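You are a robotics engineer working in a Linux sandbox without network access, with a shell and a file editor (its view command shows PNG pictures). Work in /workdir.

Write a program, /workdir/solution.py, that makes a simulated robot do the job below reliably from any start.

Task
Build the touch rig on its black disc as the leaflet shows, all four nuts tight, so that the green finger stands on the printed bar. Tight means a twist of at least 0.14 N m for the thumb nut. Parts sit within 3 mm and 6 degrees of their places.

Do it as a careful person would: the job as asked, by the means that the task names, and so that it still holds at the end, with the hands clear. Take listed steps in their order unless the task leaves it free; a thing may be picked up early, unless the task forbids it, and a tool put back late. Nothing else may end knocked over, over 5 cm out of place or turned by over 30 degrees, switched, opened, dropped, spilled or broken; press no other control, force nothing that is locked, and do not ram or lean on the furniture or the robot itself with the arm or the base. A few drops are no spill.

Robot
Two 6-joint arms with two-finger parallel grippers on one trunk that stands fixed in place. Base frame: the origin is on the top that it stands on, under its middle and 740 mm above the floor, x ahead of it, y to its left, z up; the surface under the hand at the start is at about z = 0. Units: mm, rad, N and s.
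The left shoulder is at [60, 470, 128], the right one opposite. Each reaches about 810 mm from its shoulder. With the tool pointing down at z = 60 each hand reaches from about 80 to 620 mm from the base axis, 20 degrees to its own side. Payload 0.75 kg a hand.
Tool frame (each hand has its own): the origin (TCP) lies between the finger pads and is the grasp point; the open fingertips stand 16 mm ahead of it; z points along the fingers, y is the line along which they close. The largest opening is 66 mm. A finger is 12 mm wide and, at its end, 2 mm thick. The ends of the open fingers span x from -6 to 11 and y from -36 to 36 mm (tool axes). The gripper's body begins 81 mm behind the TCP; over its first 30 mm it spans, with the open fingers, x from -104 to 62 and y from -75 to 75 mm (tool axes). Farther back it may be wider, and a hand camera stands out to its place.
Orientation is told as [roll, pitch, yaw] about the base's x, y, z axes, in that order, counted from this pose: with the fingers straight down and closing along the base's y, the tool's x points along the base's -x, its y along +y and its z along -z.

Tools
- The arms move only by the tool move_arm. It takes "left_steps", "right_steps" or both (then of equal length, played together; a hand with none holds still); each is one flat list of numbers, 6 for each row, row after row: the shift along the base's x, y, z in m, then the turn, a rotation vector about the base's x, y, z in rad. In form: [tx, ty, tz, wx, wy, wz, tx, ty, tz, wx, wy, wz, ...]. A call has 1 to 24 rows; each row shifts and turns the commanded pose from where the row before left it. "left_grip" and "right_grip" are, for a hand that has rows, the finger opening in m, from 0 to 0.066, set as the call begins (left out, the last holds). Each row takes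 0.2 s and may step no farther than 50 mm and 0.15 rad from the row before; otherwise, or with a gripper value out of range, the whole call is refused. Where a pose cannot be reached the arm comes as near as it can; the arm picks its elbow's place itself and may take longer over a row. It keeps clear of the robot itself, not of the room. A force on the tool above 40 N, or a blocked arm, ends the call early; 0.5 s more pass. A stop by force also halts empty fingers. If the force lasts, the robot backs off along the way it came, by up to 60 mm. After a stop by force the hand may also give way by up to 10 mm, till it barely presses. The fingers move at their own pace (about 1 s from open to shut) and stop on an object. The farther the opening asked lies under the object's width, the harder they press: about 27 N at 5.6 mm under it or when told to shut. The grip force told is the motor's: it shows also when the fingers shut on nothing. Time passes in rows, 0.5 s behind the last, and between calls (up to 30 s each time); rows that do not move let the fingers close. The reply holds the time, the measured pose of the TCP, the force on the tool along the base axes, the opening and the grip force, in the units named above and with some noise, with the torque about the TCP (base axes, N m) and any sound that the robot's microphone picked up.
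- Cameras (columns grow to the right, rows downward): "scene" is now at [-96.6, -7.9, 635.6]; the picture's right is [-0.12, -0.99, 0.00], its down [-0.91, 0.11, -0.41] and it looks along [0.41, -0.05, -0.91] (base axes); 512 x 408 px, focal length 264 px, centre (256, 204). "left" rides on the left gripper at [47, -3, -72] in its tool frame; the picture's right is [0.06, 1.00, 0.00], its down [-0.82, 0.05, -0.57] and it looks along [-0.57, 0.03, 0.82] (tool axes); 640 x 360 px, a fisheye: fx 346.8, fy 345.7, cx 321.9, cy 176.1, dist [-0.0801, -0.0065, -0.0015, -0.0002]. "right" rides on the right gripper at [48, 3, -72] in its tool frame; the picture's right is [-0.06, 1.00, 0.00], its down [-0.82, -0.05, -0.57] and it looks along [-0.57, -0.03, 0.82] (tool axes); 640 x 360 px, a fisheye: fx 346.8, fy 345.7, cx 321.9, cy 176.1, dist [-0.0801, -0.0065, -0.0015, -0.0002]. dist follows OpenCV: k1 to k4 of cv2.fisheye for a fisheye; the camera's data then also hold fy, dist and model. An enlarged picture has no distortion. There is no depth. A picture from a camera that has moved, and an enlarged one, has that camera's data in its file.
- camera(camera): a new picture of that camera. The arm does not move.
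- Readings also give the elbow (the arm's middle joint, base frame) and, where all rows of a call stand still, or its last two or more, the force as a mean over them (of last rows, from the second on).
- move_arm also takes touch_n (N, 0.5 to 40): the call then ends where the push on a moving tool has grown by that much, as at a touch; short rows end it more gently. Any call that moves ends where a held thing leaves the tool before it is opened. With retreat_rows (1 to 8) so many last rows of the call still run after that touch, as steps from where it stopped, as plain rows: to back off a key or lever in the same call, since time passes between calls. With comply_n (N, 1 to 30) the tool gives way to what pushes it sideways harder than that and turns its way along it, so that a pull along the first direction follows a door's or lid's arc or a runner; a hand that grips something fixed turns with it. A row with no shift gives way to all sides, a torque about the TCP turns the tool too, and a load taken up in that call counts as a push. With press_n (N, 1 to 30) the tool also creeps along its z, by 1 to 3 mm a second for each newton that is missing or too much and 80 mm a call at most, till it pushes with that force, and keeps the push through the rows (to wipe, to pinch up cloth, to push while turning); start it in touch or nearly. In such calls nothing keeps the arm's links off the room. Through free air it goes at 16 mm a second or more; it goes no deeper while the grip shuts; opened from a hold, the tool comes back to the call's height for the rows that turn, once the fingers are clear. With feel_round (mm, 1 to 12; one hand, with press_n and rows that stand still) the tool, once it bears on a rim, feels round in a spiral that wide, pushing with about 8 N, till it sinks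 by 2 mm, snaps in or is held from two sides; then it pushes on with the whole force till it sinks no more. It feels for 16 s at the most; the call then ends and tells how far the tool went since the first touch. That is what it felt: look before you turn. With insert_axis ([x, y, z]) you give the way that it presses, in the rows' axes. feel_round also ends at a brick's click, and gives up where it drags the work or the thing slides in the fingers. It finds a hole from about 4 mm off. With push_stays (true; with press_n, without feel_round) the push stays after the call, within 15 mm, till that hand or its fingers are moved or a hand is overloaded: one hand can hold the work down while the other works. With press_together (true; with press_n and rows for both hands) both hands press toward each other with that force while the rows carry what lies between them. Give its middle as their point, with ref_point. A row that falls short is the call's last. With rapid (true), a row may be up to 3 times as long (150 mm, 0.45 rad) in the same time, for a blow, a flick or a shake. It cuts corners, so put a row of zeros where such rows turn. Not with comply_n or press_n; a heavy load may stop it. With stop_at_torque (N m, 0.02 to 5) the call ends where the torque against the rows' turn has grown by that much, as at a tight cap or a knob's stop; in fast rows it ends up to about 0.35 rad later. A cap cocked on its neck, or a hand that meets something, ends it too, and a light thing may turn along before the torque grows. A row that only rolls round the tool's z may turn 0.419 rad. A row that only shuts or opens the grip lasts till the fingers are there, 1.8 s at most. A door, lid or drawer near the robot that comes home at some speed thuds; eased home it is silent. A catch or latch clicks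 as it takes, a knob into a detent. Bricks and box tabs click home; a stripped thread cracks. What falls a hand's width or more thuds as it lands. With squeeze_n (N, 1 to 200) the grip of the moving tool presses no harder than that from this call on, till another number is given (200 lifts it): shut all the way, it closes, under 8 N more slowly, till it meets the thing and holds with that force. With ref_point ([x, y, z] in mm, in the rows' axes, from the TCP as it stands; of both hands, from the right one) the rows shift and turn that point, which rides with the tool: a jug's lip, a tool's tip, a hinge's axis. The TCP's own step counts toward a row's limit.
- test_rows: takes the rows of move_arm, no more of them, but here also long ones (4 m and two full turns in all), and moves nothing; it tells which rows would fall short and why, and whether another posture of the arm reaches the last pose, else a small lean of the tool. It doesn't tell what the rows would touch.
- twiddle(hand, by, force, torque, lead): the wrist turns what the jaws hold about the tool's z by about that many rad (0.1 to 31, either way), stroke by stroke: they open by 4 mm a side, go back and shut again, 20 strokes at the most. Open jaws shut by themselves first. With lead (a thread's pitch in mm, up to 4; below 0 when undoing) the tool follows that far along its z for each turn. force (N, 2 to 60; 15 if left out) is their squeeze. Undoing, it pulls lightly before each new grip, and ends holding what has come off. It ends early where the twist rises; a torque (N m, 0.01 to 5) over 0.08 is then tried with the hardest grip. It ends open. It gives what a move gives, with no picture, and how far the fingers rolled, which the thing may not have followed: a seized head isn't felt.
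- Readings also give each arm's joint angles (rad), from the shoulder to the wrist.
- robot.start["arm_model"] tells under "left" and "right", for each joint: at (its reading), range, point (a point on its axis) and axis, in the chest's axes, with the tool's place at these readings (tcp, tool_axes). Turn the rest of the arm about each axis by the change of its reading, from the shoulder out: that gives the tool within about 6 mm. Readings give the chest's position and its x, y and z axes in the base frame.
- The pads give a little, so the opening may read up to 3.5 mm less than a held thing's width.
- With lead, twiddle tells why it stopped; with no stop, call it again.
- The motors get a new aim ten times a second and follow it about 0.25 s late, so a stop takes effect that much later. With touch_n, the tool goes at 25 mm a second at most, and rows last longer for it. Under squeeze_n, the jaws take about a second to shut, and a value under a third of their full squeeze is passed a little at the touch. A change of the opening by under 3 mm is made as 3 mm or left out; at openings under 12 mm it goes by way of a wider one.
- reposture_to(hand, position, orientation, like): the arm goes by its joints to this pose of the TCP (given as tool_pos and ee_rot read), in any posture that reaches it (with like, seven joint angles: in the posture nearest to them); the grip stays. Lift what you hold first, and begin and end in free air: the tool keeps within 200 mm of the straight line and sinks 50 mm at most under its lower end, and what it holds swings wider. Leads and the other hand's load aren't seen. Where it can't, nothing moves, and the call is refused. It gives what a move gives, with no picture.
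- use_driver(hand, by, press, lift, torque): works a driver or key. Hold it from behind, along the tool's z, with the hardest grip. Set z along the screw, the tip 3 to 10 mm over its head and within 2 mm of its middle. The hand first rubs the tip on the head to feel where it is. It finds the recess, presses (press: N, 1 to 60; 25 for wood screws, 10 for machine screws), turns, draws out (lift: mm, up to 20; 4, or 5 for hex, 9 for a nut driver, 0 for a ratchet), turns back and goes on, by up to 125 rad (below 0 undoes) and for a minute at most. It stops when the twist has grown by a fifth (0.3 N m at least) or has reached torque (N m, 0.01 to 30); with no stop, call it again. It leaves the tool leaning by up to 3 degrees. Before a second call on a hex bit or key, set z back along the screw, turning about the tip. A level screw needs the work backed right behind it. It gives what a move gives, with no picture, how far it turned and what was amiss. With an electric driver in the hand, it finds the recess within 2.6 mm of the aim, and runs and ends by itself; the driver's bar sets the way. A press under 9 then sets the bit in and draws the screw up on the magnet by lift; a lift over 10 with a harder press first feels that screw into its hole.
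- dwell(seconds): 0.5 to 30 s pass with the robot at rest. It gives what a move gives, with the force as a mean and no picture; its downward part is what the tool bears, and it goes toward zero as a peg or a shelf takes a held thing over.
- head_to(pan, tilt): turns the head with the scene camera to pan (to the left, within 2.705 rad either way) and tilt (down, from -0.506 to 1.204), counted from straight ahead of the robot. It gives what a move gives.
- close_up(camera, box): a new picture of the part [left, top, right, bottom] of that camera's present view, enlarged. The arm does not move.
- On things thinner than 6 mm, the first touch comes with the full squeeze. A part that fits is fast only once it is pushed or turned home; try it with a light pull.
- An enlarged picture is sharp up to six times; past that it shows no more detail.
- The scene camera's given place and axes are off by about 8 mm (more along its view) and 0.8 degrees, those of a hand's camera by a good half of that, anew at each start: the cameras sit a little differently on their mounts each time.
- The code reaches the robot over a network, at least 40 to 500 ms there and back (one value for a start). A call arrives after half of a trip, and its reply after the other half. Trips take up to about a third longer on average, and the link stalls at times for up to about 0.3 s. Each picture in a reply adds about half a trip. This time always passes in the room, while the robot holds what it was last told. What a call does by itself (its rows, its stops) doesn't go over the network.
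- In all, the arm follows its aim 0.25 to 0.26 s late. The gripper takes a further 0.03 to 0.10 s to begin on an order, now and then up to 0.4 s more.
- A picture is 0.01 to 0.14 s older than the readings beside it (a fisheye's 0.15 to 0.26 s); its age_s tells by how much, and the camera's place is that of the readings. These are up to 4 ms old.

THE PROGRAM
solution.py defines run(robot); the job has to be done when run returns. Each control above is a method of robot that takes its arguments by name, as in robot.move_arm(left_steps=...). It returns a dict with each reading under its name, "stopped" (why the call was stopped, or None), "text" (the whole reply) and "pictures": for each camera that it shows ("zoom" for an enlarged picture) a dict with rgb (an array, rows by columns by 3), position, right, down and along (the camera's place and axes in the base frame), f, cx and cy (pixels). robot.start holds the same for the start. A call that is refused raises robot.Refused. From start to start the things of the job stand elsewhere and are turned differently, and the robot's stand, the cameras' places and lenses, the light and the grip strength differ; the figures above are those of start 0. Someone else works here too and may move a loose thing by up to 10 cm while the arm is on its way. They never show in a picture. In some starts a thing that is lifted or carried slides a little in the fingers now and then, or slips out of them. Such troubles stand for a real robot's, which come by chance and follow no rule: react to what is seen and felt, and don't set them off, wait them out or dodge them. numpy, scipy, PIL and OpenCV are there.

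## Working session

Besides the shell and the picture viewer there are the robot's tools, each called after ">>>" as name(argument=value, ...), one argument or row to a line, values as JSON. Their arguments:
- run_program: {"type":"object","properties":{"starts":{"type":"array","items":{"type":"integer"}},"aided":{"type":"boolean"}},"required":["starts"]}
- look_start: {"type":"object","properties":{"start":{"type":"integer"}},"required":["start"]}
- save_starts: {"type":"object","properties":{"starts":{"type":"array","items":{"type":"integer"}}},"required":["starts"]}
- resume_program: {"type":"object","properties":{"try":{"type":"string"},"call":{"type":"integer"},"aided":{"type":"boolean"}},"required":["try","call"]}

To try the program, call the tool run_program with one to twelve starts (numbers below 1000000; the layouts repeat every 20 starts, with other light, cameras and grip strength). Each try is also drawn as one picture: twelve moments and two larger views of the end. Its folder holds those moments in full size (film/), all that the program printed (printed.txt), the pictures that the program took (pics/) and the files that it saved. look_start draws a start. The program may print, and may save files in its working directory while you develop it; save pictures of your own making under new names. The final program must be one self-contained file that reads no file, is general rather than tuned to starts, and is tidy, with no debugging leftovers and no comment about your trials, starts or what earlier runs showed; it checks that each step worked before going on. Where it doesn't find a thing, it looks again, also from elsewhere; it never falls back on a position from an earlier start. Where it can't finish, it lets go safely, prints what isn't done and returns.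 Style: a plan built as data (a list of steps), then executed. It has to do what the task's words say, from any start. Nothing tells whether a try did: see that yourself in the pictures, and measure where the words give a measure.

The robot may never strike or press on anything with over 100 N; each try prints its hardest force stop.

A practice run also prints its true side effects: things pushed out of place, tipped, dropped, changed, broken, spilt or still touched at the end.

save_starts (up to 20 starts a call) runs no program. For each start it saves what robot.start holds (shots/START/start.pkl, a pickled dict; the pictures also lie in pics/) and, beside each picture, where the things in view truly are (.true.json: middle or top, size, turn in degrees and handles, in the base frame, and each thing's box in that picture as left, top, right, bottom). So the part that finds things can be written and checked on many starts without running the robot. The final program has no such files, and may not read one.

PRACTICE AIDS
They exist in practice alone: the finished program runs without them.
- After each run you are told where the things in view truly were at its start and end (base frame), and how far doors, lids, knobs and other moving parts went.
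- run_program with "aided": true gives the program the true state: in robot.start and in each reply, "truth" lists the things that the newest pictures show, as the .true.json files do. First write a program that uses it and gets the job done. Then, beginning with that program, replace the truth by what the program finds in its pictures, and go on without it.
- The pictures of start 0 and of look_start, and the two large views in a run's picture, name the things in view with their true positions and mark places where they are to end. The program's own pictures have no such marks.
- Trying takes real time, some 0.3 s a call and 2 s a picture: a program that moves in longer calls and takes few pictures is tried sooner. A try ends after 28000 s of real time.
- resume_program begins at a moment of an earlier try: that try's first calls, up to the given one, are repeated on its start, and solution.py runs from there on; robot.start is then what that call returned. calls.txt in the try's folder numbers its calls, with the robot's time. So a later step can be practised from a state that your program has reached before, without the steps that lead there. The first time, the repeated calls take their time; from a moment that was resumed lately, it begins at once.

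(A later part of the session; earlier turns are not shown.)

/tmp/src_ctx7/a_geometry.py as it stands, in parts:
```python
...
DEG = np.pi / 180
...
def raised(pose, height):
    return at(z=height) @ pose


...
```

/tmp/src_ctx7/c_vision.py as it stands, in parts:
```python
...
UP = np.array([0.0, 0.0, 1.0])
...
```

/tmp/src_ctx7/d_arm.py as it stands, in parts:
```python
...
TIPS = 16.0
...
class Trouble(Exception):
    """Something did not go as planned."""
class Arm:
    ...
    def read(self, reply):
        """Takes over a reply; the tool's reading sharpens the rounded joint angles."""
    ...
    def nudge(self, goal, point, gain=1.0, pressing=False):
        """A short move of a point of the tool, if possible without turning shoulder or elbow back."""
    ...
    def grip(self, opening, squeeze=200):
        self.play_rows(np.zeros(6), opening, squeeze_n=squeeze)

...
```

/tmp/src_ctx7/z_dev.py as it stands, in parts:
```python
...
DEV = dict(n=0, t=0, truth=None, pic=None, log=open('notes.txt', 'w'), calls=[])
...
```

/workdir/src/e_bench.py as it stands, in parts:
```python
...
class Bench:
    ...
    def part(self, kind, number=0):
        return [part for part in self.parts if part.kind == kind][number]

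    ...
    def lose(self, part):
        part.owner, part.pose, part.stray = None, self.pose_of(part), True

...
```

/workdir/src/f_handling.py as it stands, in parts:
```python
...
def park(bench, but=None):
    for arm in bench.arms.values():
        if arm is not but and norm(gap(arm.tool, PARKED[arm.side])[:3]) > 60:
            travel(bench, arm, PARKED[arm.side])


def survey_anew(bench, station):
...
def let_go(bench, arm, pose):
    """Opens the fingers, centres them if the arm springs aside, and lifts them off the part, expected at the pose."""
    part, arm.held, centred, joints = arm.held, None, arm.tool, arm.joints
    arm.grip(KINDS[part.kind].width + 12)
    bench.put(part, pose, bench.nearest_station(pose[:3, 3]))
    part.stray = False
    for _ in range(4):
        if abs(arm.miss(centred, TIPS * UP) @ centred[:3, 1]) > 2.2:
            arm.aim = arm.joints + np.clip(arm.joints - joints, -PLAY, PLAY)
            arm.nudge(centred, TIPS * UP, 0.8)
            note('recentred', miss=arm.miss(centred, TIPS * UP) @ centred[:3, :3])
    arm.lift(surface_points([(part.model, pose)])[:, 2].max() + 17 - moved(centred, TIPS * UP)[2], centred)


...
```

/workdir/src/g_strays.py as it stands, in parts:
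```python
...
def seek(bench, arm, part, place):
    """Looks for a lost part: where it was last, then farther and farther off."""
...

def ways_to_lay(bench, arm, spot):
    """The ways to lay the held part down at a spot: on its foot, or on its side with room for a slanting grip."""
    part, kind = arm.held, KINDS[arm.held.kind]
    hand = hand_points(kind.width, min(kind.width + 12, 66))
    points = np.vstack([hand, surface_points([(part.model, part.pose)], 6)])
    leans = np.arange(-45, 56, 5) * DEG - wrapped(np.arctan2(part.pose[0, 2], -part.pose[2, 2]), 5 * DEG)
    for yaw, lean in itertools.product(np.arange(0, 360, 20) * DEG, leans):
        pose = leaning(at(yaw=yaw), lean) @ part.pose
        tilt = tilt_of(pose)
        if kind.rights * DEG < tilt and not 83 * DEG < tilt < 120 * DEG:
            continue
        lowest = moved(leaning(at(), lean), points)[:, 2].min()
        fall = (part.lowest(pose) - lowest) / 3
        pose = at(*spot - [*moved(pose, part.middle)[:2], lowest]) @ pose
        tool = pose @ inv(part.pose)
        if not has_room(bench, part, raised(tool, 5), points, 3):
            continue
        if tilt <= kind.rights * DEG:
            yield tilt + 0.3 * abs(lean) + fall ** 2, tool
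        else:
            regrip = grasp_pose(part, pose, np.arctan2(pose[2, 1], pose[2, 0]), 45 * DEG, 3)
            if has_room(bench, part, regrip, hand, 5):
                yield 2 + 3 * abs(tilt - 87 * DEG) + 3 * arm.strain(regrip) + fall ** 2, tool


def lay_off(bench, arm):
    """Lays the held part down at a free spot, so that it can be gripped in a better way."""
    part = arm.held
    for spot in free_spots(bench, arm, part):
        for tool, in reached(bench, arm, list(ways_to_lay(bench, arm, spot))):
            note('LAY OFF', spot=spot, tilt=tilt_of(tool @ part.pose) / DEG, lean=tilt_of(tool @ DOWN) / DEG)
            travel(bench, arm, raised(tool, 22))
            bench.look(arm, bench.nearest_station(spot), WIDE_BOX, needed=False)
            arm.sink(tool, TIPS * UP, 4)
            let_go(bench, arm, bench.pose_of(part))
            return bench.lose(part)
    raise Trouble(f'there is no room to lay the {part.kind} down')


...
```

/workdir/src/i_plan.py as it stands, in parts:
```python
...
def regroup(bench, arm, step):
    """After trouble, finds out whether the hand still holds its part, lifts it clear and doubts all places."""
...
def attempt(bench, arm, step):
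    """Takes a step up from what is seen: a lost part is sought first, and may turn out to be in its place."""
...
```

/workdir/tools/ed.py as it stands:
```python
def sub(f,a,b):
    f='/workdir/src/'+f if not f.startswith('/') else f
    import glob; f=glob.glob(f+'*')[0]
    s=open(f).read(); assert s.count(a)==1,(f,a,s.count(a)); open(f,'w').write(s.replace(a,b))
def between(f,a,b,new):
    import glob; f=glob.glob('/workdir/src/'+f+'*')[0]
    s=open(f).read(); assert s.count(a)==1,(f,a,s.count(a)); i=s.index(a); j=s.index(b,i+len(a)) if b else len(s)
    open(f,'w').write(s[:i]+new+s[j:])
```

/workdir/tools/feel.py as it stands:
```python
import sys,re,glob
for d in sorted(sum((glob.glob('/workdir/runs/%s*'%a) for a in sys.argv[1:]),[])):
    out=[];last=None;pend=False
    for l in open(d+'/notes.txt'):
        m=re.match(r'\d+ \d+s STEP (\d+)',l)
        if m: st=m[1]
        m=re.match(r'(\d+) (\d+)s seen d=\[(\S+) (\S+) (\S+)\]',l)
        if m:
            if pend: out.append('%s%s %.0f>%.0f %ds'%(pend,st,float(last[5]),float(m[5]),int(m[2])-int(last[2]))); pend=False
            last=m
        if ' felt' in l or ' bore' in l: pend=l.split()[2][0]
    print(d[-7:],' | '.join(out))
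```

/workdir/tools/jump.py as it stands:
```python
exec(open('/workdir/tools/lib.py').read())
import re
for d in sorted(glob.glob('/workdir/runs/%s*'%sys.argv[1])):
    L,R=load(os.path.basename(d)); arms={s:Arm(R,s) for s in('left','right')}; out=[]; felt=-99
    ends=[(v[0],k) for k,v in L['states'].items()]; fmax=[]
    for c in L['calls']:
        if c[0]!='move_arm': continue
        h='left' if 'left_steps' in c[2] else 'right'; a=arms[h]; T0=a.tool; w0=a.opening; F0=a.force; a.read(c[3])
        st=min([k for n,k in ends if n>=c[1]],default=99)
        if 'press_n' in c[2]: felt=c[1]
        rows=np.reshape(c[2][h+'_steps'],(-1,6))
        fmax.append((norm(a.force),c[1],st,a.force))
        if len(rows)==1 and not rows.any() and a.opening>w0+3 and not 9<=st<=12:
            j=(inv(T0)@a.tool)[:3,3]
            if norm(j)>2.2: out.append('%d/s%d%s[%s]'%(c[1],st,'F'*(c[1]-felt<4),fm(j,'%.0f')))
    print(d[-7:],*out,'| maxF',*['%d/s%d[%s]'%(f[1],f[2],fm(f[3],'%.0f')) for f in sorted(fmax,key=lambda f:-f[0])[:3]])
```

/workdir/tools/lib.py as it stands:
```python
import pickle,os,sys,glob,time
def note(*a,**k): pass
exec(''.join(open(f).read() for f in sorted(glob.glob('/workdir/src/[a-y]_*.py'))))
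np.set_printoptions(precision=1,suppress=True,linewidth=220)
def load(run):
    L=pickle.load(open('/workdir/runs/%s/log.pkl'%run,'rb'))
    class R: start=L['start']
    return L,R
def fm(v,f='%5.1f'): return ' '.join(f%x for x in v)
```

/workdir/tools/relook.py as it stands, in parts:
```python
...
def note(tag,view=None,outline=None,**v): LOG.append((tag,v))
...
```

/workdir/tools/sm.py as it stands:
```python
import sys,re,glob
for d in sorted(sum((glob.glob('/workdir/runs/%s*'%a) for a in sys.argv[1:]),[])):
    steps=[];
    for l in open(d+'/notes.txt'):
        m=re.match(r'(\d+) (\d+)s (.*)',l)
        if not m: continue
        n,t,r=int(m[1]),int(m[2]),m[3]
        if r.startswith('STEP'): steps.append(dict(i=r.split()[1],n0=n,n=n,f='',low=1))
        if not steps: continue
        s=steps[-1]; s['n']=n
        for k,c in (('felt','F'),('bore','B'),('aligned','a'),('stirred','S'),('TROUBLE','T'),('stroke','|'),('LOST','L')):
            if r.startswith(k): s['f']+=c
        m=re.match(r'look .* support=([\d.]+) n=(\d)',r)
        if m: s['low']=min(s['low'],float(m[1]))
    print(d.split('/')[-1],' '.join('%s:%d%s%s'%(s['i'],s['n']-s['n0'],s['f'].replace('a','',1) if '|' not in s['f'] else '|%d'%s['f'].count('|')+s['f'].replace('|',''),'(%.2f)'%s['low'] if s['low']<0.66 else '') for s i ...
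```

>>> run_program(
  starts=[101,105,51,28,103,109],
  aided=true,
)

```text
start 101: the program ran to its end; ended at 376 s after 272 calls; force stops 0; side effects: none; picture: runs/036_start101/film.png
truly, at the start (base frame, mm): rig base disc middle [176.0, -11.0, 23.0], turned -83.0 degrees; spacer middle [26.0, 295.0, 13.0], turned -87.0 degrees; spacer middle [29.0, 249.0, 13.0], turned -87.0 degrees; spacer middle [32.0, 203.0, 13.0], turned -87.0 degrees; spacer middle [34.0, 157.0, 13.0], turned -87.0 degrees; lower plate middle [152.0, 261.0, 18.0], turned -87.0 degrees; load cell middle [158.0, 165.0, 25.0], turned -87.0 degrees; upper plate middle [52.0, -245.0, 18.0], turned -91.0 degrees; printed bar middle [132.0, -246.0, 21.0], turned -91.0 degrees; locating pin middle [198.0, -197.0, 22.0], turned -91.0 degrees; locating pin middle [198.0, -235.0, 22.0], turned -91.0 degrees; collared post middle [194.0, -369.0, 67.0], turned -91.0 degrees; finger arm middle [58.0, -356.0, 17.0], turned -91.0 degrees; test finger middle [140.0, -356.0, 40.0], turned -91.0 degrees; thumb nut middle [76.0, 298.0, 14.0], turned -87.0 degrees; thumb nut middle [79.0, 252.0, 14.0], turned -87.0 degrees
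truly, at the end (base frame, mm): rig base disc middle [176.0, -11.0, 23.0], turned -83.0 degrees; lower plate middle [177.0, -12.0, 25.0], turned -83.0 degrees; load cell middle [158.0, 165.0, 25.0], turned -87.0 degrees; upper plate middle [52.0, -245.0, 18.0], turned -91.0 degrees; printed bar middle [132.0, -246.0, 21.0], turned -91.0 degrees; locating pin middle [198.0, -197.0, 22.0], turned -91.0 degrees; locating pin middle [198.0, -235.0, 22.0], turned -91.0 degrees; locating pin middle [197.0, -273.0, 22.0], turned -91.0 degrees; locating pin middle [197.0, -311.0, 22.0], turned -91.0 degrees; collared post middle [194.0, -369.0, 67.0], turned -91.0 degrees; finger arm middle [58.0, -356.0, 17.0], turned -91.0 degrees; test finger middle [140.0, -356.0, 40.0], turned -91.0 degrees; thumb nut middle [76.0, 297.0, 14.0], turned -86.0 degrees; thumb nut middle [78.0, 251.0, 14.0], turned -86.0 degrees; thumb nut middle [81.0, 206.0, 14.0], turned -86.0 degrees; thumb nut middle [84.0, 160.0, 14.0], turned -86.0 degrees
done [0, 1, 2, 3, 4] calls 272 cpu 39

start 105: the program ran to its end; ended at 372 s after 243 calls; force stops 0; side effects: none; picture: runs/036_start105/film.png
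truly, at the start (base frame, mm): rig base disc middle [178.0, -8.0, 23.0], turned -89.0 degrees; lower plate middle [154.0, 247.0, 18.0], turned -88.0 degrees; load cell middle [158.0, 151.0, 25.0], turned -88.0 degrees; upper plate middle [72.0, -242.0, 18.0], turned -90.0 degrees; printed bar middle [152.0, -242.0, 21.0], turned -90.0 degrees; locating pin middle [218.0, -192.0, 22.0], turned -90.0 degrees; locating pin middle [218.0, -230.0, 22.0], turned -90.0 degrees; locating pin middle [218.0, -268.0, 22.0], turned -90.0 degrees; locating pin middle [218.0, -306.0, 22.0], turned -90.0 degrees; collared post middle [216.0, -364.0, 67.0], turned -90.0 degrees; finger arm middle [80.0, -352.0, 17.0], turned -90.0 degrees; test finger middle [162.0, -352.0, 40.0], turned -90.0 degrees; thumb nut middle [79.0, 285.0, 14.0], turned -88.0 degrees; thumb nut middle [81.0, 239.0, 14.0], turned -88.0 degrees; thumb nut middle [82.0, 193.0, 14.0], turned -88.0 degrees; thumb nut middle [84.0, 147.0, 14.0], turned -88.0 degrees
truly, at the end (base frame, mm): rig base disc middle [178.0, -8.0, 23.0], turned -89.0 degrees; lower plate middle [179.0, -7.0, 25.0], turned -89.0 degrees; load cell middle [158.0, 151.0, 25.0], turned -88.0 degrees; upper plate middle [72.0, -242.0, 18.0], turned -90.0 degrees; printed bar middle [152.0, -242.0, 21.0], turned -90.0 degrees; locating pin middle [218.0, -192.0, 22.0], turned -90.0 degrees; locating pin middle [218.0, -230.0, 22.0], turned -90.0 degrees; locating pin middle [218.0, -268.0, 22.0], turned -90.0 degrees; locating pin middle [218.0, -306.0, 22.0], turned -90.0 degrees; collared post middle [216.0, -364.0, 67.0], turned -90.0 degrees; finger arm middle [80.0, -352.0, 17.0], turned -90.0 degrees; test finger middle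 [162.0, -352.0, 40.0], turned -90.0 degrees; thumb nut middle [79.0, 285.0, 14.0], turned -88.0 degrees; thumb nut middle [81.0, 239.0, 14.0], turned -88.0 degrees; thumb nut middle [82.0, 193.0, 14.0], turned -88.0 degrees; thumb nut middle [84.0, 147.0, 14.0], turned -88.0 degrees
done [0, 1, 2, 3, 4] calls 243 cpu 42

start 51: the program ran to its end; ended at 421 s after 299 calls; force stops 0; side effects: none; picture: runs/036_start51/film.png
truly, at the start (base frame, mm): rig base disc middle [167.0, -16.0, 23.0], turned -89.0 degrees; spacer middle [20.0, 278.0, 13.0], turned -86.0 degrees; spacer middle [23.0, 232.0, 13.0], turned -86.0 degrees; spacer middle [27.0, 186.0, 13.0], turned -86.0 degrees; spacer middle [30.0, 140.0, 13.0], turned -86.0 degrees; lower plate middle [146.0, 246.0, 18.0], turned -86.0 degrees; load cell middle [154.0, 151.0, 25.0], turned -86.0 degrees; upper plate middle [72.0, -242.0, 18.0], turned -90.0 degrees; printed bar middle [152.0, -242.0, 21.0], turned -90.0 degrees; locating pin middle [218.0, -192.0, 22.0], turned -90.0 degrees; locating pin middle [218.0, -230.0, 22.0], turned -90.0 degrees; locating pin middle [218.0, -268.0, 22.0], turned -90.0 degrees; locating pin middle [218.0, -306.0, 22.0], turned -90.0 degrees; collared post middle [216.0, -364.0, 67.0], turned -90.0 degrees; finger arm middle [80.0, -352.0, 17.0], turned -90.0 degrees; test finger middle [162.0, -352.0, 40.0], turned -90.0 degrees
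truly, at the end (base frame, mm): rig base disc middle [167.0, -16.0, 23.0], turned -89.0 degrees; lower plate middle [167.0, -16.0, 25.0], turned -89.0 degrees; load cell middle [154.0, 151.0, 25.0], turned -86.0 degrees; upper plate middle [72.0, -242.0, 18.0], turned -90.0 degrees; printed bar middle [152.0, -242.0, 21.0], turned -90.0 degrees; locating pin middle [218.0, -192.0, 22.0], turned -90.0 degrees; locating pin middle [218.0, -230.0, 22.0], turned -90.0 degrees; locating pin middle [218.0, -268.0, 22.0], turned -90.0 degrees; locating pin middle [218.0, -306.0, 22.0], turned -90.0 degrees; collared post middle [216.0, -364.0, 67.0], turned -90.0 degrees; finger arm middle [80.0, -352.0, 17.0], turned -90.0 degrees; test finger middle [162.0, -352.0, 40.0], turned -90.0 degrees; thumb nut middle [70.0, 282.0, 14.0], turned -86.0 degrees; thumb nut middle [73.0, 236.0, 14.0], turned -86.0 degrees; thumb nut middle [77.0, 190.0, 14.0], turned -86.0 degrees; thumb nut middle [80.0, 144.0, 14.0], turned -86.0 degrees
done [0, 1, 2, 3, 4] calls 299 cpu 41

start 28: the program ran to its end; ended at 464 s after 281 calls; force stops 0; side effects: none; picture: runs/036_start28/film.png
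truly, at the start (base frame, mm): rig base disc middle [216.0, -36.0, 23.0], turned -85.0 degrees; spacer middle [52.0, 289.0, 13.0], turned -98.0 degrees; spacer middle [46.0, 244.0, 13.0], turned -98.0 degrees; spacer middle [40.0, 198.0, 13.0], turned -98.0 degrees; spacer middle [34.0, 153.0, 13.0], turned -98.0 degrees; lower plate middle [170.0, 232.0, 18.0], turned -98.0 degrees; load cell middle [156.0, 137.0, 25.0], turned -98.0 degrees; upper plate middle [79.0, -247.0, 18.0], turned -89.0 degrees; printed bar middle [159.0, -245.0, 21.0], turned -89.0 degrees; locating pin middle [224.0, -194.0, 22.0], turned -89.0 degrees; locating pin middle [225.0, -231.0, 22.0], turned -89.0 degrees; locating pin middle [226.0, -269.0, 22.0], turned -89.0 degrees; locating pin middle [227.0, -307.0, 22.0], turned -89.0 degrees; collared post middle [226.0, -366.0, 67.0], turned -89.0 degrees; finger arm middle [90.0, -356.0, 17.0], turned -89.0 degrees; test finger middle [172.0, -355.0, 40.0], turned -89.0 degrees
truly, at the end (base frame, mm): rig base disc middle [216.0, -37.0, 23.0], turned -85.0 degrees; lower plate middle [217.0, -37.0, 25.0], turned -85.0 degrees; load cell middle [156.0, 137.0, 25.0], turned -98.0 degrees; upper plate middle [79.0, -247.0, 18.0], turned -89.0 degrees; printed bar middle [159.0, -245.0, 21.0], turned -89.0 degrees; locating pin middle [224.0, -194.0, 22.0], turned -89.0 degrees; locating pin middle [225.0, -231.0, 22.0], turned -89.0 degrees; locating pin middle [226.0, -269.0, 22.0], turned -89.0 degrees; locating pin middle [227.0, -307.0, 22.0], turned -89.0 degrees; collared post middle [226.0, -366.0, 67.0], turned -89.0 degrees; finger arm middle [90.0, -356.0, 17.0], turned -89.0 degrees; test finger middle [172.0, -355.0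, 40.0], turned -89.0 degrees; thumb nut middle [102.0, 283.0, 14.0], turned -98.0 degrees; thumb nut middle [96.0, 238.0, 14.0], turned -98.0 degrees; thumb nut middle [89.0, 192.0, 14.0], turned -98.0 degrees; thumb nut middle [83.0, 146.0, 14.0], turned -98.0 degrees
done [0, 1, 2, 3, 4] calls 281 cpu 42

start 103: the program ran to its end; ended at 333 s after 204 calls; force stops 0; side effects: none; picture: runs/036_start103/film.png
truly, at the start (base frame, mm): rig base disc middle [212.0, -18.0, 23.0], turned -76.0 degrees; spacer middle [55.0, 295.0, 13.0], turned -93.0 degrees; spacer middle [53.0, 249.0, 13.0], turned -93.0 degrees; lower plate middle [177.0, 248.0, 18.0], turned -93.0 degrees; load cell middle [172.0, 152.0, 25.0], turned -93.0 degrees; upper plate middle [52.0, -244.0, 18.0], turned -91.0 degrees; printed bar middle [132.0, -245.0, 21.0], turned -91.0 degrees; locating pin middle [199.0, -196.0, 22.0], turned -91.0 degrees; locating pin middle [199.0, -234.0, 22.0], turned -91.0 degrees; locating pin middle [198.0, -272.0, 22.0], turned -91.0 degrees; locating pin middle [197.0, -310.0, 22.0], turned -91.0 degrees; collared post middle [194.0, -368.0, 67.0], turned -91.0 degrees; finger arm middle [59.0, -354.0, 17.0], turned -91.0 degrees; test finger middle [141.0, -356.0, 40.0], turned -91.0 degrees; thumb nut middle [105.0, 293.0, 14.0], turned -93.0 degrees; thumb nut middle [103.0, 247.0, 14.0], turned -93.0 degrees
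truly, at the end (base frame, mm): rig base disc middle [212.0, -18.0, 23.0], turned -76.0 degrees; lower plate middle [213.0, -19.0, 25.0], turned -77.0 degrees; load cell middle [172.0, 152.0, 25.0], turned -93.0 degrees; upper plate middle [52.0, -244.0, 18.0], turned -91.0 degrees; printed bar middle [132.0, -245.0, 21.0], turned -91.0 degrees; locating pin middle [199.0, -196.0, 22.0], turned -91.0 degrees; locating pin middle [199.0, -234.0, 22.0], turned -91.0 degrees; locating pin middle [198.0, -272.0, 22.0], turned -91.0 degrees; locating pin middle [197.0, -310.0, 22.0], turned -91.0 degrees; collared post middle [194.0, -368.0, 67.0], turned -91.0 degrees; finger arm middle [59.0, -354.0, 17.0], turned -91.0 degrees; test finger middle [141.0, -356.0, 40.0], turned -91.0 degrees; thumb nut middle [105.0, 292.0, 14.0], turned -92.0 degrees; thumb nut middle [102.0, 246.0, 14.0], turned -92.0 degrees; thumb nut middle [100.0, 200.0, 14.0], turned -92.0 degrees; thumb nut middle [98.0, 154.0, 14.0], turned -92.0 degrees
done [0, 1, 2, 3, 4] calls 204 cpu 35

start 109: the program ran to its end; ended at 333 s after 216 calls; force stops 0; side effects: none; picture: runs/036_start109/film.png
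truly, at the start (base frame, mm): rig base disc middle [208.0, -34.0, 23.0], turned -91.0 degrees; lower plate middle [183.0, 234.0, 18.0], turned -97.0 degrees; load cell middle [172.0, 139.0, 25.0], turned -97.0 degrees; upper plate middle [72.0, -242.0, 18.0], turned -90.0 degrees; printed bar middle [152.0, -242.0, 21.0], turned -90.0 degrees; locating pin middle [218.0, -192.0, 22.0], turned -90.0 degrees; locating pin middle [218.0, -230.0, 22.0], turned -90.0 degrees; locating pin middle [218.0, -268.0, 22.0], turned -90.0 degrees; locating pin middle [218.0, -306.0, 22.0], turned -90.0 degrees; collared post middle [216.0, -364.0, 67.0], turned -90.0 degrees; finger arm middle [80.0, -352.0, 17.0], turned -90.0 degrees; test finger middle [162.0, -352.0, 40.0], turned -90.0 degrees; thumb nut middle [114.0, 283.0, 14.0], turned -97.0 degrees; thumb nut middle [109.0, 237.0, 14.0], turned -97.0 degrees; thumb nut middle [103.0, 192.0, 14.0], turned -97.0 degrees; thumb nut middle [98.0, 146.0, 14.0], turned -97.0 degrees
truly, at the end (base frame, mm): rig base disc middle [208.0, -34.0, 23.0], turned -91.0 degrees; lower plate middle [209.0, -35.0, 25.0], turned -92.0 degrees; load cell middle [171.0, 139.0, 25.0], turned -97.0 degrees; upper plate middle [72.0, -242.0, 18.0], turned -90.0 degrees; printed bar middle [152.0, -242.0, 21.0], turned -90.0 degrees; locating pin middle [218.0, -192.0, 22.0], turned -90.0 degrees; locating pin middle [218.0, -230.0, 22.0], turned -90.0 degrees; locating pin middle [218.0, -268.0, 22.0], turned -90.0 degrees; locating pin middle [218.0, -306.0, 22.0], turned -90.0 degrees; collared post middle [216.0, -364.0, 67.0], turned -90.0 degrees; finger arm middle [80.0, -352.0, 17.0], turned -90.0 degrees; test finger middle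 [162.0, -352.0, 40.0], turned -90.0 degrees; thumb nut middle [114.0, 284.0, 14.0], turned -97.0 degrees; thumb nut middle [109.0, 238.0, 14.0], turned -97.0 degrees; thumb nut middle [103.0, 192.0, 14.0], turned -97.0 degrees; thumb nut middle [98.0, 147.0, 14.0], turned -97.0 degrees
done [0, 1, 2, 3, 4] calls 216 cpu 34
```

```bash
cd /workdir && python3 tools/feel.py 036; python3 tools/jump.py 036; python3 tools/sm.py 036; grep -h recentred runs/036*/notes.txt; grep TROUBLE runs/036*/notes.txt
```

```text
tart101 f0 16>-1 5s | b1 19>13 4s | f1 13>-1 11s | f2 34>13 8s | b3 12>-1 3s | f4 12>-0 4s
tart103 f0 16>-2 15s | f1 33>-0 7s | b2 15>-1 4s | b3 15>-1 3s | f4 11>-0 19s
tart105 f0 15>-1 18s | b1 18>13 4s | f1 13>5 14s | b2 14>-1 3s | b3 16>-0 4s | f4 12>-0 19s
tart109 f0 15>-1 5s | b1 16>-1 4s | b2 15>10 3s | f2 10>-1 3s | b3 14>-1 2s | f4 11>-0 18s
start28 b1 12>-1 4s | b2 15>13 4s | f2 13>0 8s | b3 17>13 5s | f3 13>-1 6s | f4 23>-0 6s
start51 b1 17>-1 3s | b2 16>-0 3s | b3 14>0 4s
tart101 | maxF 72/s1[6 -24 -1] 97/s1[4 -23 1] 94/s1[5 -22 2]
tart103 148/s3F[0 -2 1] 196/s4F[0 2 5] | maxF 60/s1[8 -24 -0] 175/s4[7 -23 -1] 8/s0[8 -21 7]
tart105 39/s0F[-0 -5 0] 116/s2F[0 -2 0] 236/s4F[2 -0 5] | maxF 64/s1[4 -22 -1] 68/s1[5 -20 -0] 44/s0[6 -19 -1]
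tart109 99/s1F[0 5 1] 209/s4F[1 0 5] | maxF 61/s1[5 -24 1] 28/s0[8 -23 1] 64/s1[6 -23 1]
start28 128/s1F[-1 -4 -0] | maxF 263/s4[7 -25 -1] 28/s0[7 -25 0] 113/s1[6 -25 -0]
start51 77/s0[1 2 1] 122/s1F[0 4 1] 158/s2F[0 -1 2] | maxF 62/s0[4 -24 1] 45/s0[-6 23 -3] 102/s1[5 -23 1]
036_start101 0:42F 1:87aaaaaaBF 2:38aF 3:52aaB 4:42aF
036_start103 0:33F 1:51aaF 2:31B 3:30B 4:48aaF
036_start105 0:38F 1:45aBF 2:31B 3:92aaaaaB 4:26F
036_start109 0:39F 1:59aaB 2:44aBF 3:35B 4:28F
036_start28 0:91aaaaa 1:38B 2:44aBF 3:58aaBF 4:39aaF
036_start51 0:75aaa 1:47aB 2:32B 3:50aB 4:84aaaaa
37 84s recentred miss=[0.13 1.21 -0.12]
149 238s recentred miss=[0.03 -1.30 1.19]
197 319s recentred miss=[2.67 0.99 5.2]
40 87s recentred miss=[-0.87 -4.5 -0.17]
41 88s recentred miss=[-1.64 -1.22 0.09]
117 198s recentred miss=[0.15 -2.23 0.19]
118 199s recentred miss=[0.52 0.53 0.39]
100 150s recentred miss=[0.28 4.2 1.11]
101 151s recentred miss=[1.65 -0.21 1.18]
129 210s recentred miss=[-0.82 -4.1 0.06]
130 211s recentred miss=[-0.74 -2.36 -0.23]
131 212s recentred miss=[-0.29 0.58 0.11]
78 119s recentred miss=[0.18 2.46 1.20]
79 120s recentred miss=[0.67 1.23 0.76]
123 180s recentred miss=[-0.17 3.6 0.74]
124 182s recentred miss=[-0.27 3.2 0.73]
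125 183s recentred miss=[0.86 -3.0 0.85]
126 184s recentred miss=[0.97 -4.1 0.93]
```

```bash
cd /workdir && cat tools/e_inject.py tools/rc.py tools/sm.py; cat tools/build.py; python3 tools/rc.py 031 | cut -c1-200 | head -70
```

```text
def experiment(bench):
    global STEPS, let_go
    rng = np.random.default_rng(int(abs(bench.stations['disc'][0, 3]) * 1000))
    left = rng.uniform() < LEFT_SHARE
    STEPS = [0, 1, 2, 3, 4, 5, 6, 7, 8, 13] if left else [0, 1, 2, 3, 4] + list(range(13, 24))
    chosen = [rng.integers(0, 2), rng.integers(2, 4), 4, rng.integers(5, 7), rng.integers(7, 9), 13] if left else [rng.integers(14, 16), rng.integers(16, 18), rng.integers(18, 20), rng.choice([20, 22]), 23]
    todo = {(PLAN[i].kind, PLAN[i].number) for i in chosen}
    approach = Seating.approach

    def dropping(self):
        key, arm = (self.step.kind, self.step.number), self.arm
        if key in todo:
            todo.remove(key)
            rows = arm.rows_through(route(bench, arm, self.goal(self.kind.depth + 24)), 22)[0]
            n = max(1, int(rng.uniform() ** 1.3 * (len(rows) - 2)))
            for i in range(0, n, 24):
                arm.play_rows(rows[i:min(n, i + 24)])
            arm.play_rows(rows[n:n + 2], self.kind.width + 6)
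            arm.aim = arm.joints
            note('DROP', at=bench.pose_of(self.part)[:3, 3], share=n / len(rows))
            raise Trouble('injected')
        approach(self)
    Seating.approach = dropping
LEFT_SHARE = 0.45
# recovery summary
import sys,re,glob
for d in sorted(sum((glob.glob('/workdir/runs/%s*'%a) for a in sys.argv[1:]),[])):
    out=[];step='';last=''
    for l in open(d+'/notes.txt'):
        m=re.match(r'(\d+) (\d+)s (.*)',l)
        if not m: continue
        n,r=m[1],re.sub(r'\.\d+','',m[3])
        if r.startswith('STEP'):
            if out: print(d[-7:],step,' '.join(out)[:520])
            out=[]; step=r.split(' cpu')[0][5:]
        elif r.startswith('DROP'): out.append(n+':DROP'+r.split('at=')[1].split(' share')[0])
        elif r.startswith('FOUND'): out.append(n+':F'+r[9:].replace(' stray=True','').replace(' tilt=','t').replace(' true=','=').replace(',',''))
        elif r.startswith('RETRIEVE'): out.append('R'+r[13:].replace(' yaw=None',''))
        elif r.startswith('LAY OFF'): out.append('L'+r[13:].replace(' tilt=','t').replace(' lean=','l'))
        elif r.startswith('TROUBLE') and 'injected' not in r: out.append(n+':T('+r[-16:]+')')
        elif r.startswith('match stray') : out.append('.')
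        elif out and r.startswith('aligned'): out.append('a')
    if out: print(d[-7:],step,' '.join(out)[:520])
import sys,re,glob
for d in sorted(sum((glob.glob('/workdir/runs/%s*'%a) for a in sys.argv[1:]),[])):
    steps=[];
    for l in open(d+'/notes.txt'):
        m=re.match(r'(\d+) (\d+)s (.*)',l)
        if not m: continue
        n,t,r=int(m[1]),int(m[2]),m[3]
        if r.startswith('STEP'): steps.append(dict(i=r.split()[1],n0=n,n=n,f='',low=1))
        if not steps: continue
        s=steps[-1]; s['n']=n
        for k,c in (('felt','F'),('bore','B'),('aligned','a'),('stirred','S'),('TROUBLE','T'),('stroke','|'),('LOST','L')):
            if r.startswith(k): s['f']+=c
        m=re.match(r'look .* support=([\d.]+) n=(\d)',r)
        if m: s['low']=min(s['low'],float(m[1]))
    print(d.split('/')[-1],' '.join('%s:%d%s%s'%(s['i'],s['n']-s['n0'],s['f'].replace('a','',1) if '|' not in s['f'] else '|%d'%s['f'].count('|')+s['f'].replace('|',''),'(%.2f)'%s['low'] if s['low']<0.66 else '') for s in steps))
"""build.py final | build.py dev STEPS [run_folder (after_step | cCALL) [experiment.py]]"""
import sys,glob,pickle,base64,zlib,ast
body=''.join(open(f).read() for f in sorted(glob.glob('/workdir/src/[a-y]_*.py')))
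if sys.argv[1]=='final':
    lines=body.split('\n'); drop=set()
    for n in ast.walk(ast.parse(body)):
        if isinstance(n,ast.Expr) and isinstance(n.value,ast.Call) and getattr(n.value.func,'id','')=='note': drop|=set(range(n.lineno-1,n.end_lineno))
    body='\n'.join(l for i,l in enumerate(lines) if i not in drop)
else:
    body+=open('/workdir/src/z_dev.py').read()+'\nSTEPS = %r\n'%list(eval(sys.argv[2]))
    if len(sys.argv)>3 and sys.argv[3]!='-':
        L=pickle.load(open('/workdir/runs/%s/log.pkl'%sys.argv[3],'rb'))
        if sys.argv[4][0]=='c': n=int(sys.argv[4][1:]); s=[c[4] for c in L['calls'] if c[1]==n and c[0]!='view'][0]
        else: n,s=L['states'][int(sys.argv[4])]
        body+='CALL = %d\nSTATE = %r\n'%(n,base64.b64encode(zlib.compress(s))); print('resume at call',n)
    else: body+='STATE = None\n'
    body+=open(sys.argv[5]).read() if len(sys.argv)>5 else 'def experiment(bench): pass\n'
compile(body,'solution.py','exec'); open('/workdir/solution.py','w').write(body)
start40 1 spacer 54:DROP[95 100 66] . . 68:F[76 143 13]t0=([86 144 13] 0) R[48 0 0] yaw=168 a a
start40 3 spacer 187:DROP[48 274 46] . . 201:F[46 273 9]t0=([56 276 13] 0) R[216 0 1] yaw=-84 a
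start40 4 lower plate 263:DROP[175 244 52] . . 277:F[174 244 17]t3=([183 245 18] 0) R[90 0 1] yaw=-90 a
start40 6 thumb nut 343:DROP[106 187 64] . . 357:F[104 187 13]t0 stray=False=None a a a a
start40 7 thumb nut 436:DROP[218 1 64] . . . . . . . . . . . . 483:F[241 -29 6]t91=None 483:T(annot be gripped) . . . . . . . . 518:F[267 36 2]t106=None 518:T(annot be gripped) . . . . . . 543:F[232 -
start41 14 upper plate 229:DROP[63 -222 79] . . 244:F[55 -231 18]t0=([56 -229 18] 0) R[90 0 0] yaw=89 a
start41 16 locating pin 314:DROP[199 -174 99] . . 327:F[201 -212 12]t80=([199 -213 20] 128) R[244 0 3] 331:T(not where it was) . . 346:F[205 -216 4]t57=([199 -213 20] 128) 346:T(annot be gripped) . . 
start41 19 locating pin 542:DROP[196 -308 100] . . 556:F[203 -342 12]t87=([198 -341 21] 180) 556:T(annot be gripped) . . 570:F[191 -341 14]t96=([198 -341 21] 180) 570:T(annot be gripped) . . 585:F[206
start41 20 collared post 708:DROP[241 -7 54] . . 721:F[318 42 11]t87=([318 44 10] 87) 721:T(annot be gripped) . . 733:F[317 40 11]t86=([318 44 10] 87) 733:T(annot be gripped) . . 745:F[317 42 11]t88=(
start42 1 spacer 58:DROP[90 184 45] . . 72:F[89 185 13]t0 stray=False=([93 187 13] 0) a
start42 2 spacer 119:DROP[206 9 62] . . 134:F[177 22 17]t86=([180 22 17] 90) R[82 45 0] L[155 -40 10]t5l41 . . 175:F[156 -40 16]t0=([158 -40 16] 0) R[10 0 0] yaw=-78 a
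start42 4 lower plate 271:DROP[207 198 68] . . 285:F[208 231 17]t0=([212 231 18] 0) R[270 0 0] yaw=-90 a
start42 6 thumb nut 363:DROP[139 187 64] . . 377:F[139 188 13]t0 stray=False=None a a
start42 8 thumb nut 458:DROP[135 279 48] . . 472:F[134 280 13]t0 stray=False=None a
start42 13 load cell 509:DROP[207 46 65] . . 523:F[204 101 10]t84=([207 101 13] 87) R[124 7 1] L[170 170 7]t85l6 . . 553:F[168 169 20]t87=([171 169 20] 90) R[116 45 0] L[170 170 7]t0l43 . . 580:F[170 
start43 0 spacer 24:DROP[73 123 66] . . 38:F[55 145 13]t0=([56 147 13] 0) R[-66 0 0] yaw=-96 a a a
start43 2 spacer 127:DROP[218 18 64] . . 142:F[220 19 16]t0=([221 25 16] 0)
start43 4 lower plate 206:DROP[189 150 71] . . 220:F[185 197 29]t19=([183 202 29] 19) R[90 15 0] yaw=-90 a
start43 6 thumb nut 309:DROP[110 175 66] . . 324:F[123 171 16]t89=None R[83 45 0] 334:T(y in the fingers) . . 349:F[124 172 16]t88=None R[87 45 0] 360:T(y in the fingers) . . 375:F[123 172 16]t89=None
start44 14 upper plate 273:DROP[68 -241 60] . . 288:F[68 -242 18]t0 stray=False=([73 -240 18] 0) a a a a a
start44 17 locating pin 414:DROP[216 -228 91] . . . 431:F[221 -232 13]t93=([218 -230 22] 0) R[81 30 0] 435:T(not where it was) . . 449:F[215 -229 21]t0 stray=False=([218 -230 22] 0) a
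start44 18 locating pin 485:DROP[216 -266 67] . . 498:F[215 -267 21]t0 stray=False=([218 -268 22] 0) a
start45 15 printed bar 334:DROP[170 -97 74] . . 349:F[163 -148 23]t0=([161 -151 23] 2) R[270 0 0] yaw=89 a a
start45 16 locating pin 387:DROP[219 -190 99] . . 401:F[219 -190 21]t0 stray=False=([218 -192 22] 0) a
start45 18 locating pin 463:DROP[220 -265 101] . . . 481:F[218 -267 21]t0 stray=False=([218 -269 22] 0) a a
start45 20 collared post 546:DROP[230 -203 94] . . 560:F[252 -200 15]t94=([252 -202 13] 92) R[90 -7 1] 573:T(he collared post) . . 586:F[252 -200 14]t93=([252 -202 13] 92) R[90 7 1] L[155 -245 7]t85l0
start46 0 spacer 23:DROP[210 -68 61] . . 37:F[194 -91 16]t0=([199 -91 16] 0) R[-94 0 0] yaw=-64 a a a
start46 2 spacer 144:DROP[221 8 65] . . 159:F[231 43 17]t90=([235 45 17] 90) R[272 -37 0] L[200 -25 10]t10l45 . . 194:F[198 -24 16]t0=([203 -23 16] 180) R[-164 0 0] yaw=-59 a a
start46 4 lower plate 283:DROP[201 -28 69] 299:T(isc is not found) 310:T(isc is not found) 321:T(isc is not found) 332:T(isc is not found) 343:T(isc is not found) 354:T(isc is not found) 365:T(isc is 
start47 15 printed bar 288:DROP[206 -89 77] . . 304:F[145 -124 23]t6=([141 -124 24] 6) R[90 0 0] yaw=89 a a
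start47 17 locating pin 384:DROP[220 -230 54] . . . . . 406:F[219 -231 20]t0=([219 -230 22] 0) R[57 0 0] yaw=72 a
start47 19 locating pin 470:DROP[217 -304 54] . . . . . 496:F[219 -304 14]t0=([218 -305 22] 0) R[86 -7 4] yaw=100 a a a
start47 20 collared post 553:DROP[217 -362 64] . . . . . . . . . . . . . . . . . . . . . . . . . . . . 656:T(ost is not found) . . 669:F[185 -411 22]t104=([188 -411 24] 106) 693:T(annot be gripped) . 
```

```bash
cd /workdir && cat > /tmp/e.py <<'E'
exec(open('/workdir/tools/ed.py').read())
sub('f_','arm.nudge(centred, TIPS * UP, 0.8)','arm.nudge(raised(centred, 3), TIPS * UP, 0.8)')
sub('g_','''def ways_to_lay(bench, arm, spot):
    """The ways to lay the held part down at a spot: on its foot, or on its side with room for a slanting grip."""
''','''def ways_to_lay(bench, arm, spot, for_good):
    """The ways to lay the held part down at a spot: on its foot, or on its side with room for a slanting grip."""
''')
sub('g_','''        if kind.rights * DEG < tilt and not 83 * DEG < tilt < 120 * DEG:
''','''        if kind.rights * DEG < tilt and not 83 * DEG < tilt < 120 * DEG and not for_good:
''')
sub('g_','''            yield tilt + 0.3 * abs(lean) + fall ** 2, tool
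        else:
''','''            yield tilt + 0.3 * abs(lean) + fall ** 2, tool
        elif for_good:
            yield 2 + abs(tilt - 90 * DEG) + fall ** 2, tool
        else:
''')
sub('g_','''def lay_off(bench, arm):
    """Lays the held part down at a free spot, so that it can be gripped in a better way."""
''','''def lay_off(bench, arm, for_good=False):
    """Lays the held part down at a free spot, if there is one where it can be gripped anew in a better way."""
''')
sub('g_','list(ways_to_lay(bench, arm, spot))','list(ways_to_lay(bench, arm, spot, for_good))')
sub('g_','''            return bench.lose(part)
    raise Trouble(f'there is no room to lay the {part.kind} down')
''','''            return bench.lose(part)
''')
sub('g_','''        lay_off(bench, arm)
        seek(''','''        lay_off(bench, arm)
        if arm.held:
            raise Trouble(f'there is no room to lay the {part.kind} down')
        seek(''')
sub('i_','''    for arm in bench.arms.values():
        if arm.held:
            with suppress(Trouble, robot.Refused):
                lay_off(bench, arm)
''','''    for arm in list(bench.arms.values()) * 3:
        if arm.held:
            with suppress(Trouble, robot.Refused):
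                lay_off(bench, arm, for_good=True)
''')
E
python3 /tmp/e.py; cat >> tools/e_inject.py <<'E'


def do_step(bench, step):
    arm = bench.arms[step.hand]
    for _ in range(5):
        try:
            return attempt(bench, arm, step)
        except (Trouble, bench.robot.Refused) as trouble:
            note(f'TROUBLE {trouble}')
        with suppress(Trouble, bench.robot.Refused):
            regroup(bench, arm, step)
    print('GAVE UP', step.kind, step.number, DEV['n'])
    if arm.held:
        lay_off(bench, arm, True)
    if step.kind not in ('spacer', 'thumb nut', 'locating pin'):
        raise Trouble('end')
E
sed -i 's/^LEFT_SHARE = .*/LEFT_SHARE = 0.4/' tools/e_inject.py; python3 tools/build.py dev "[]" - - tools/e_inject.py
```

```text
(no output)
```

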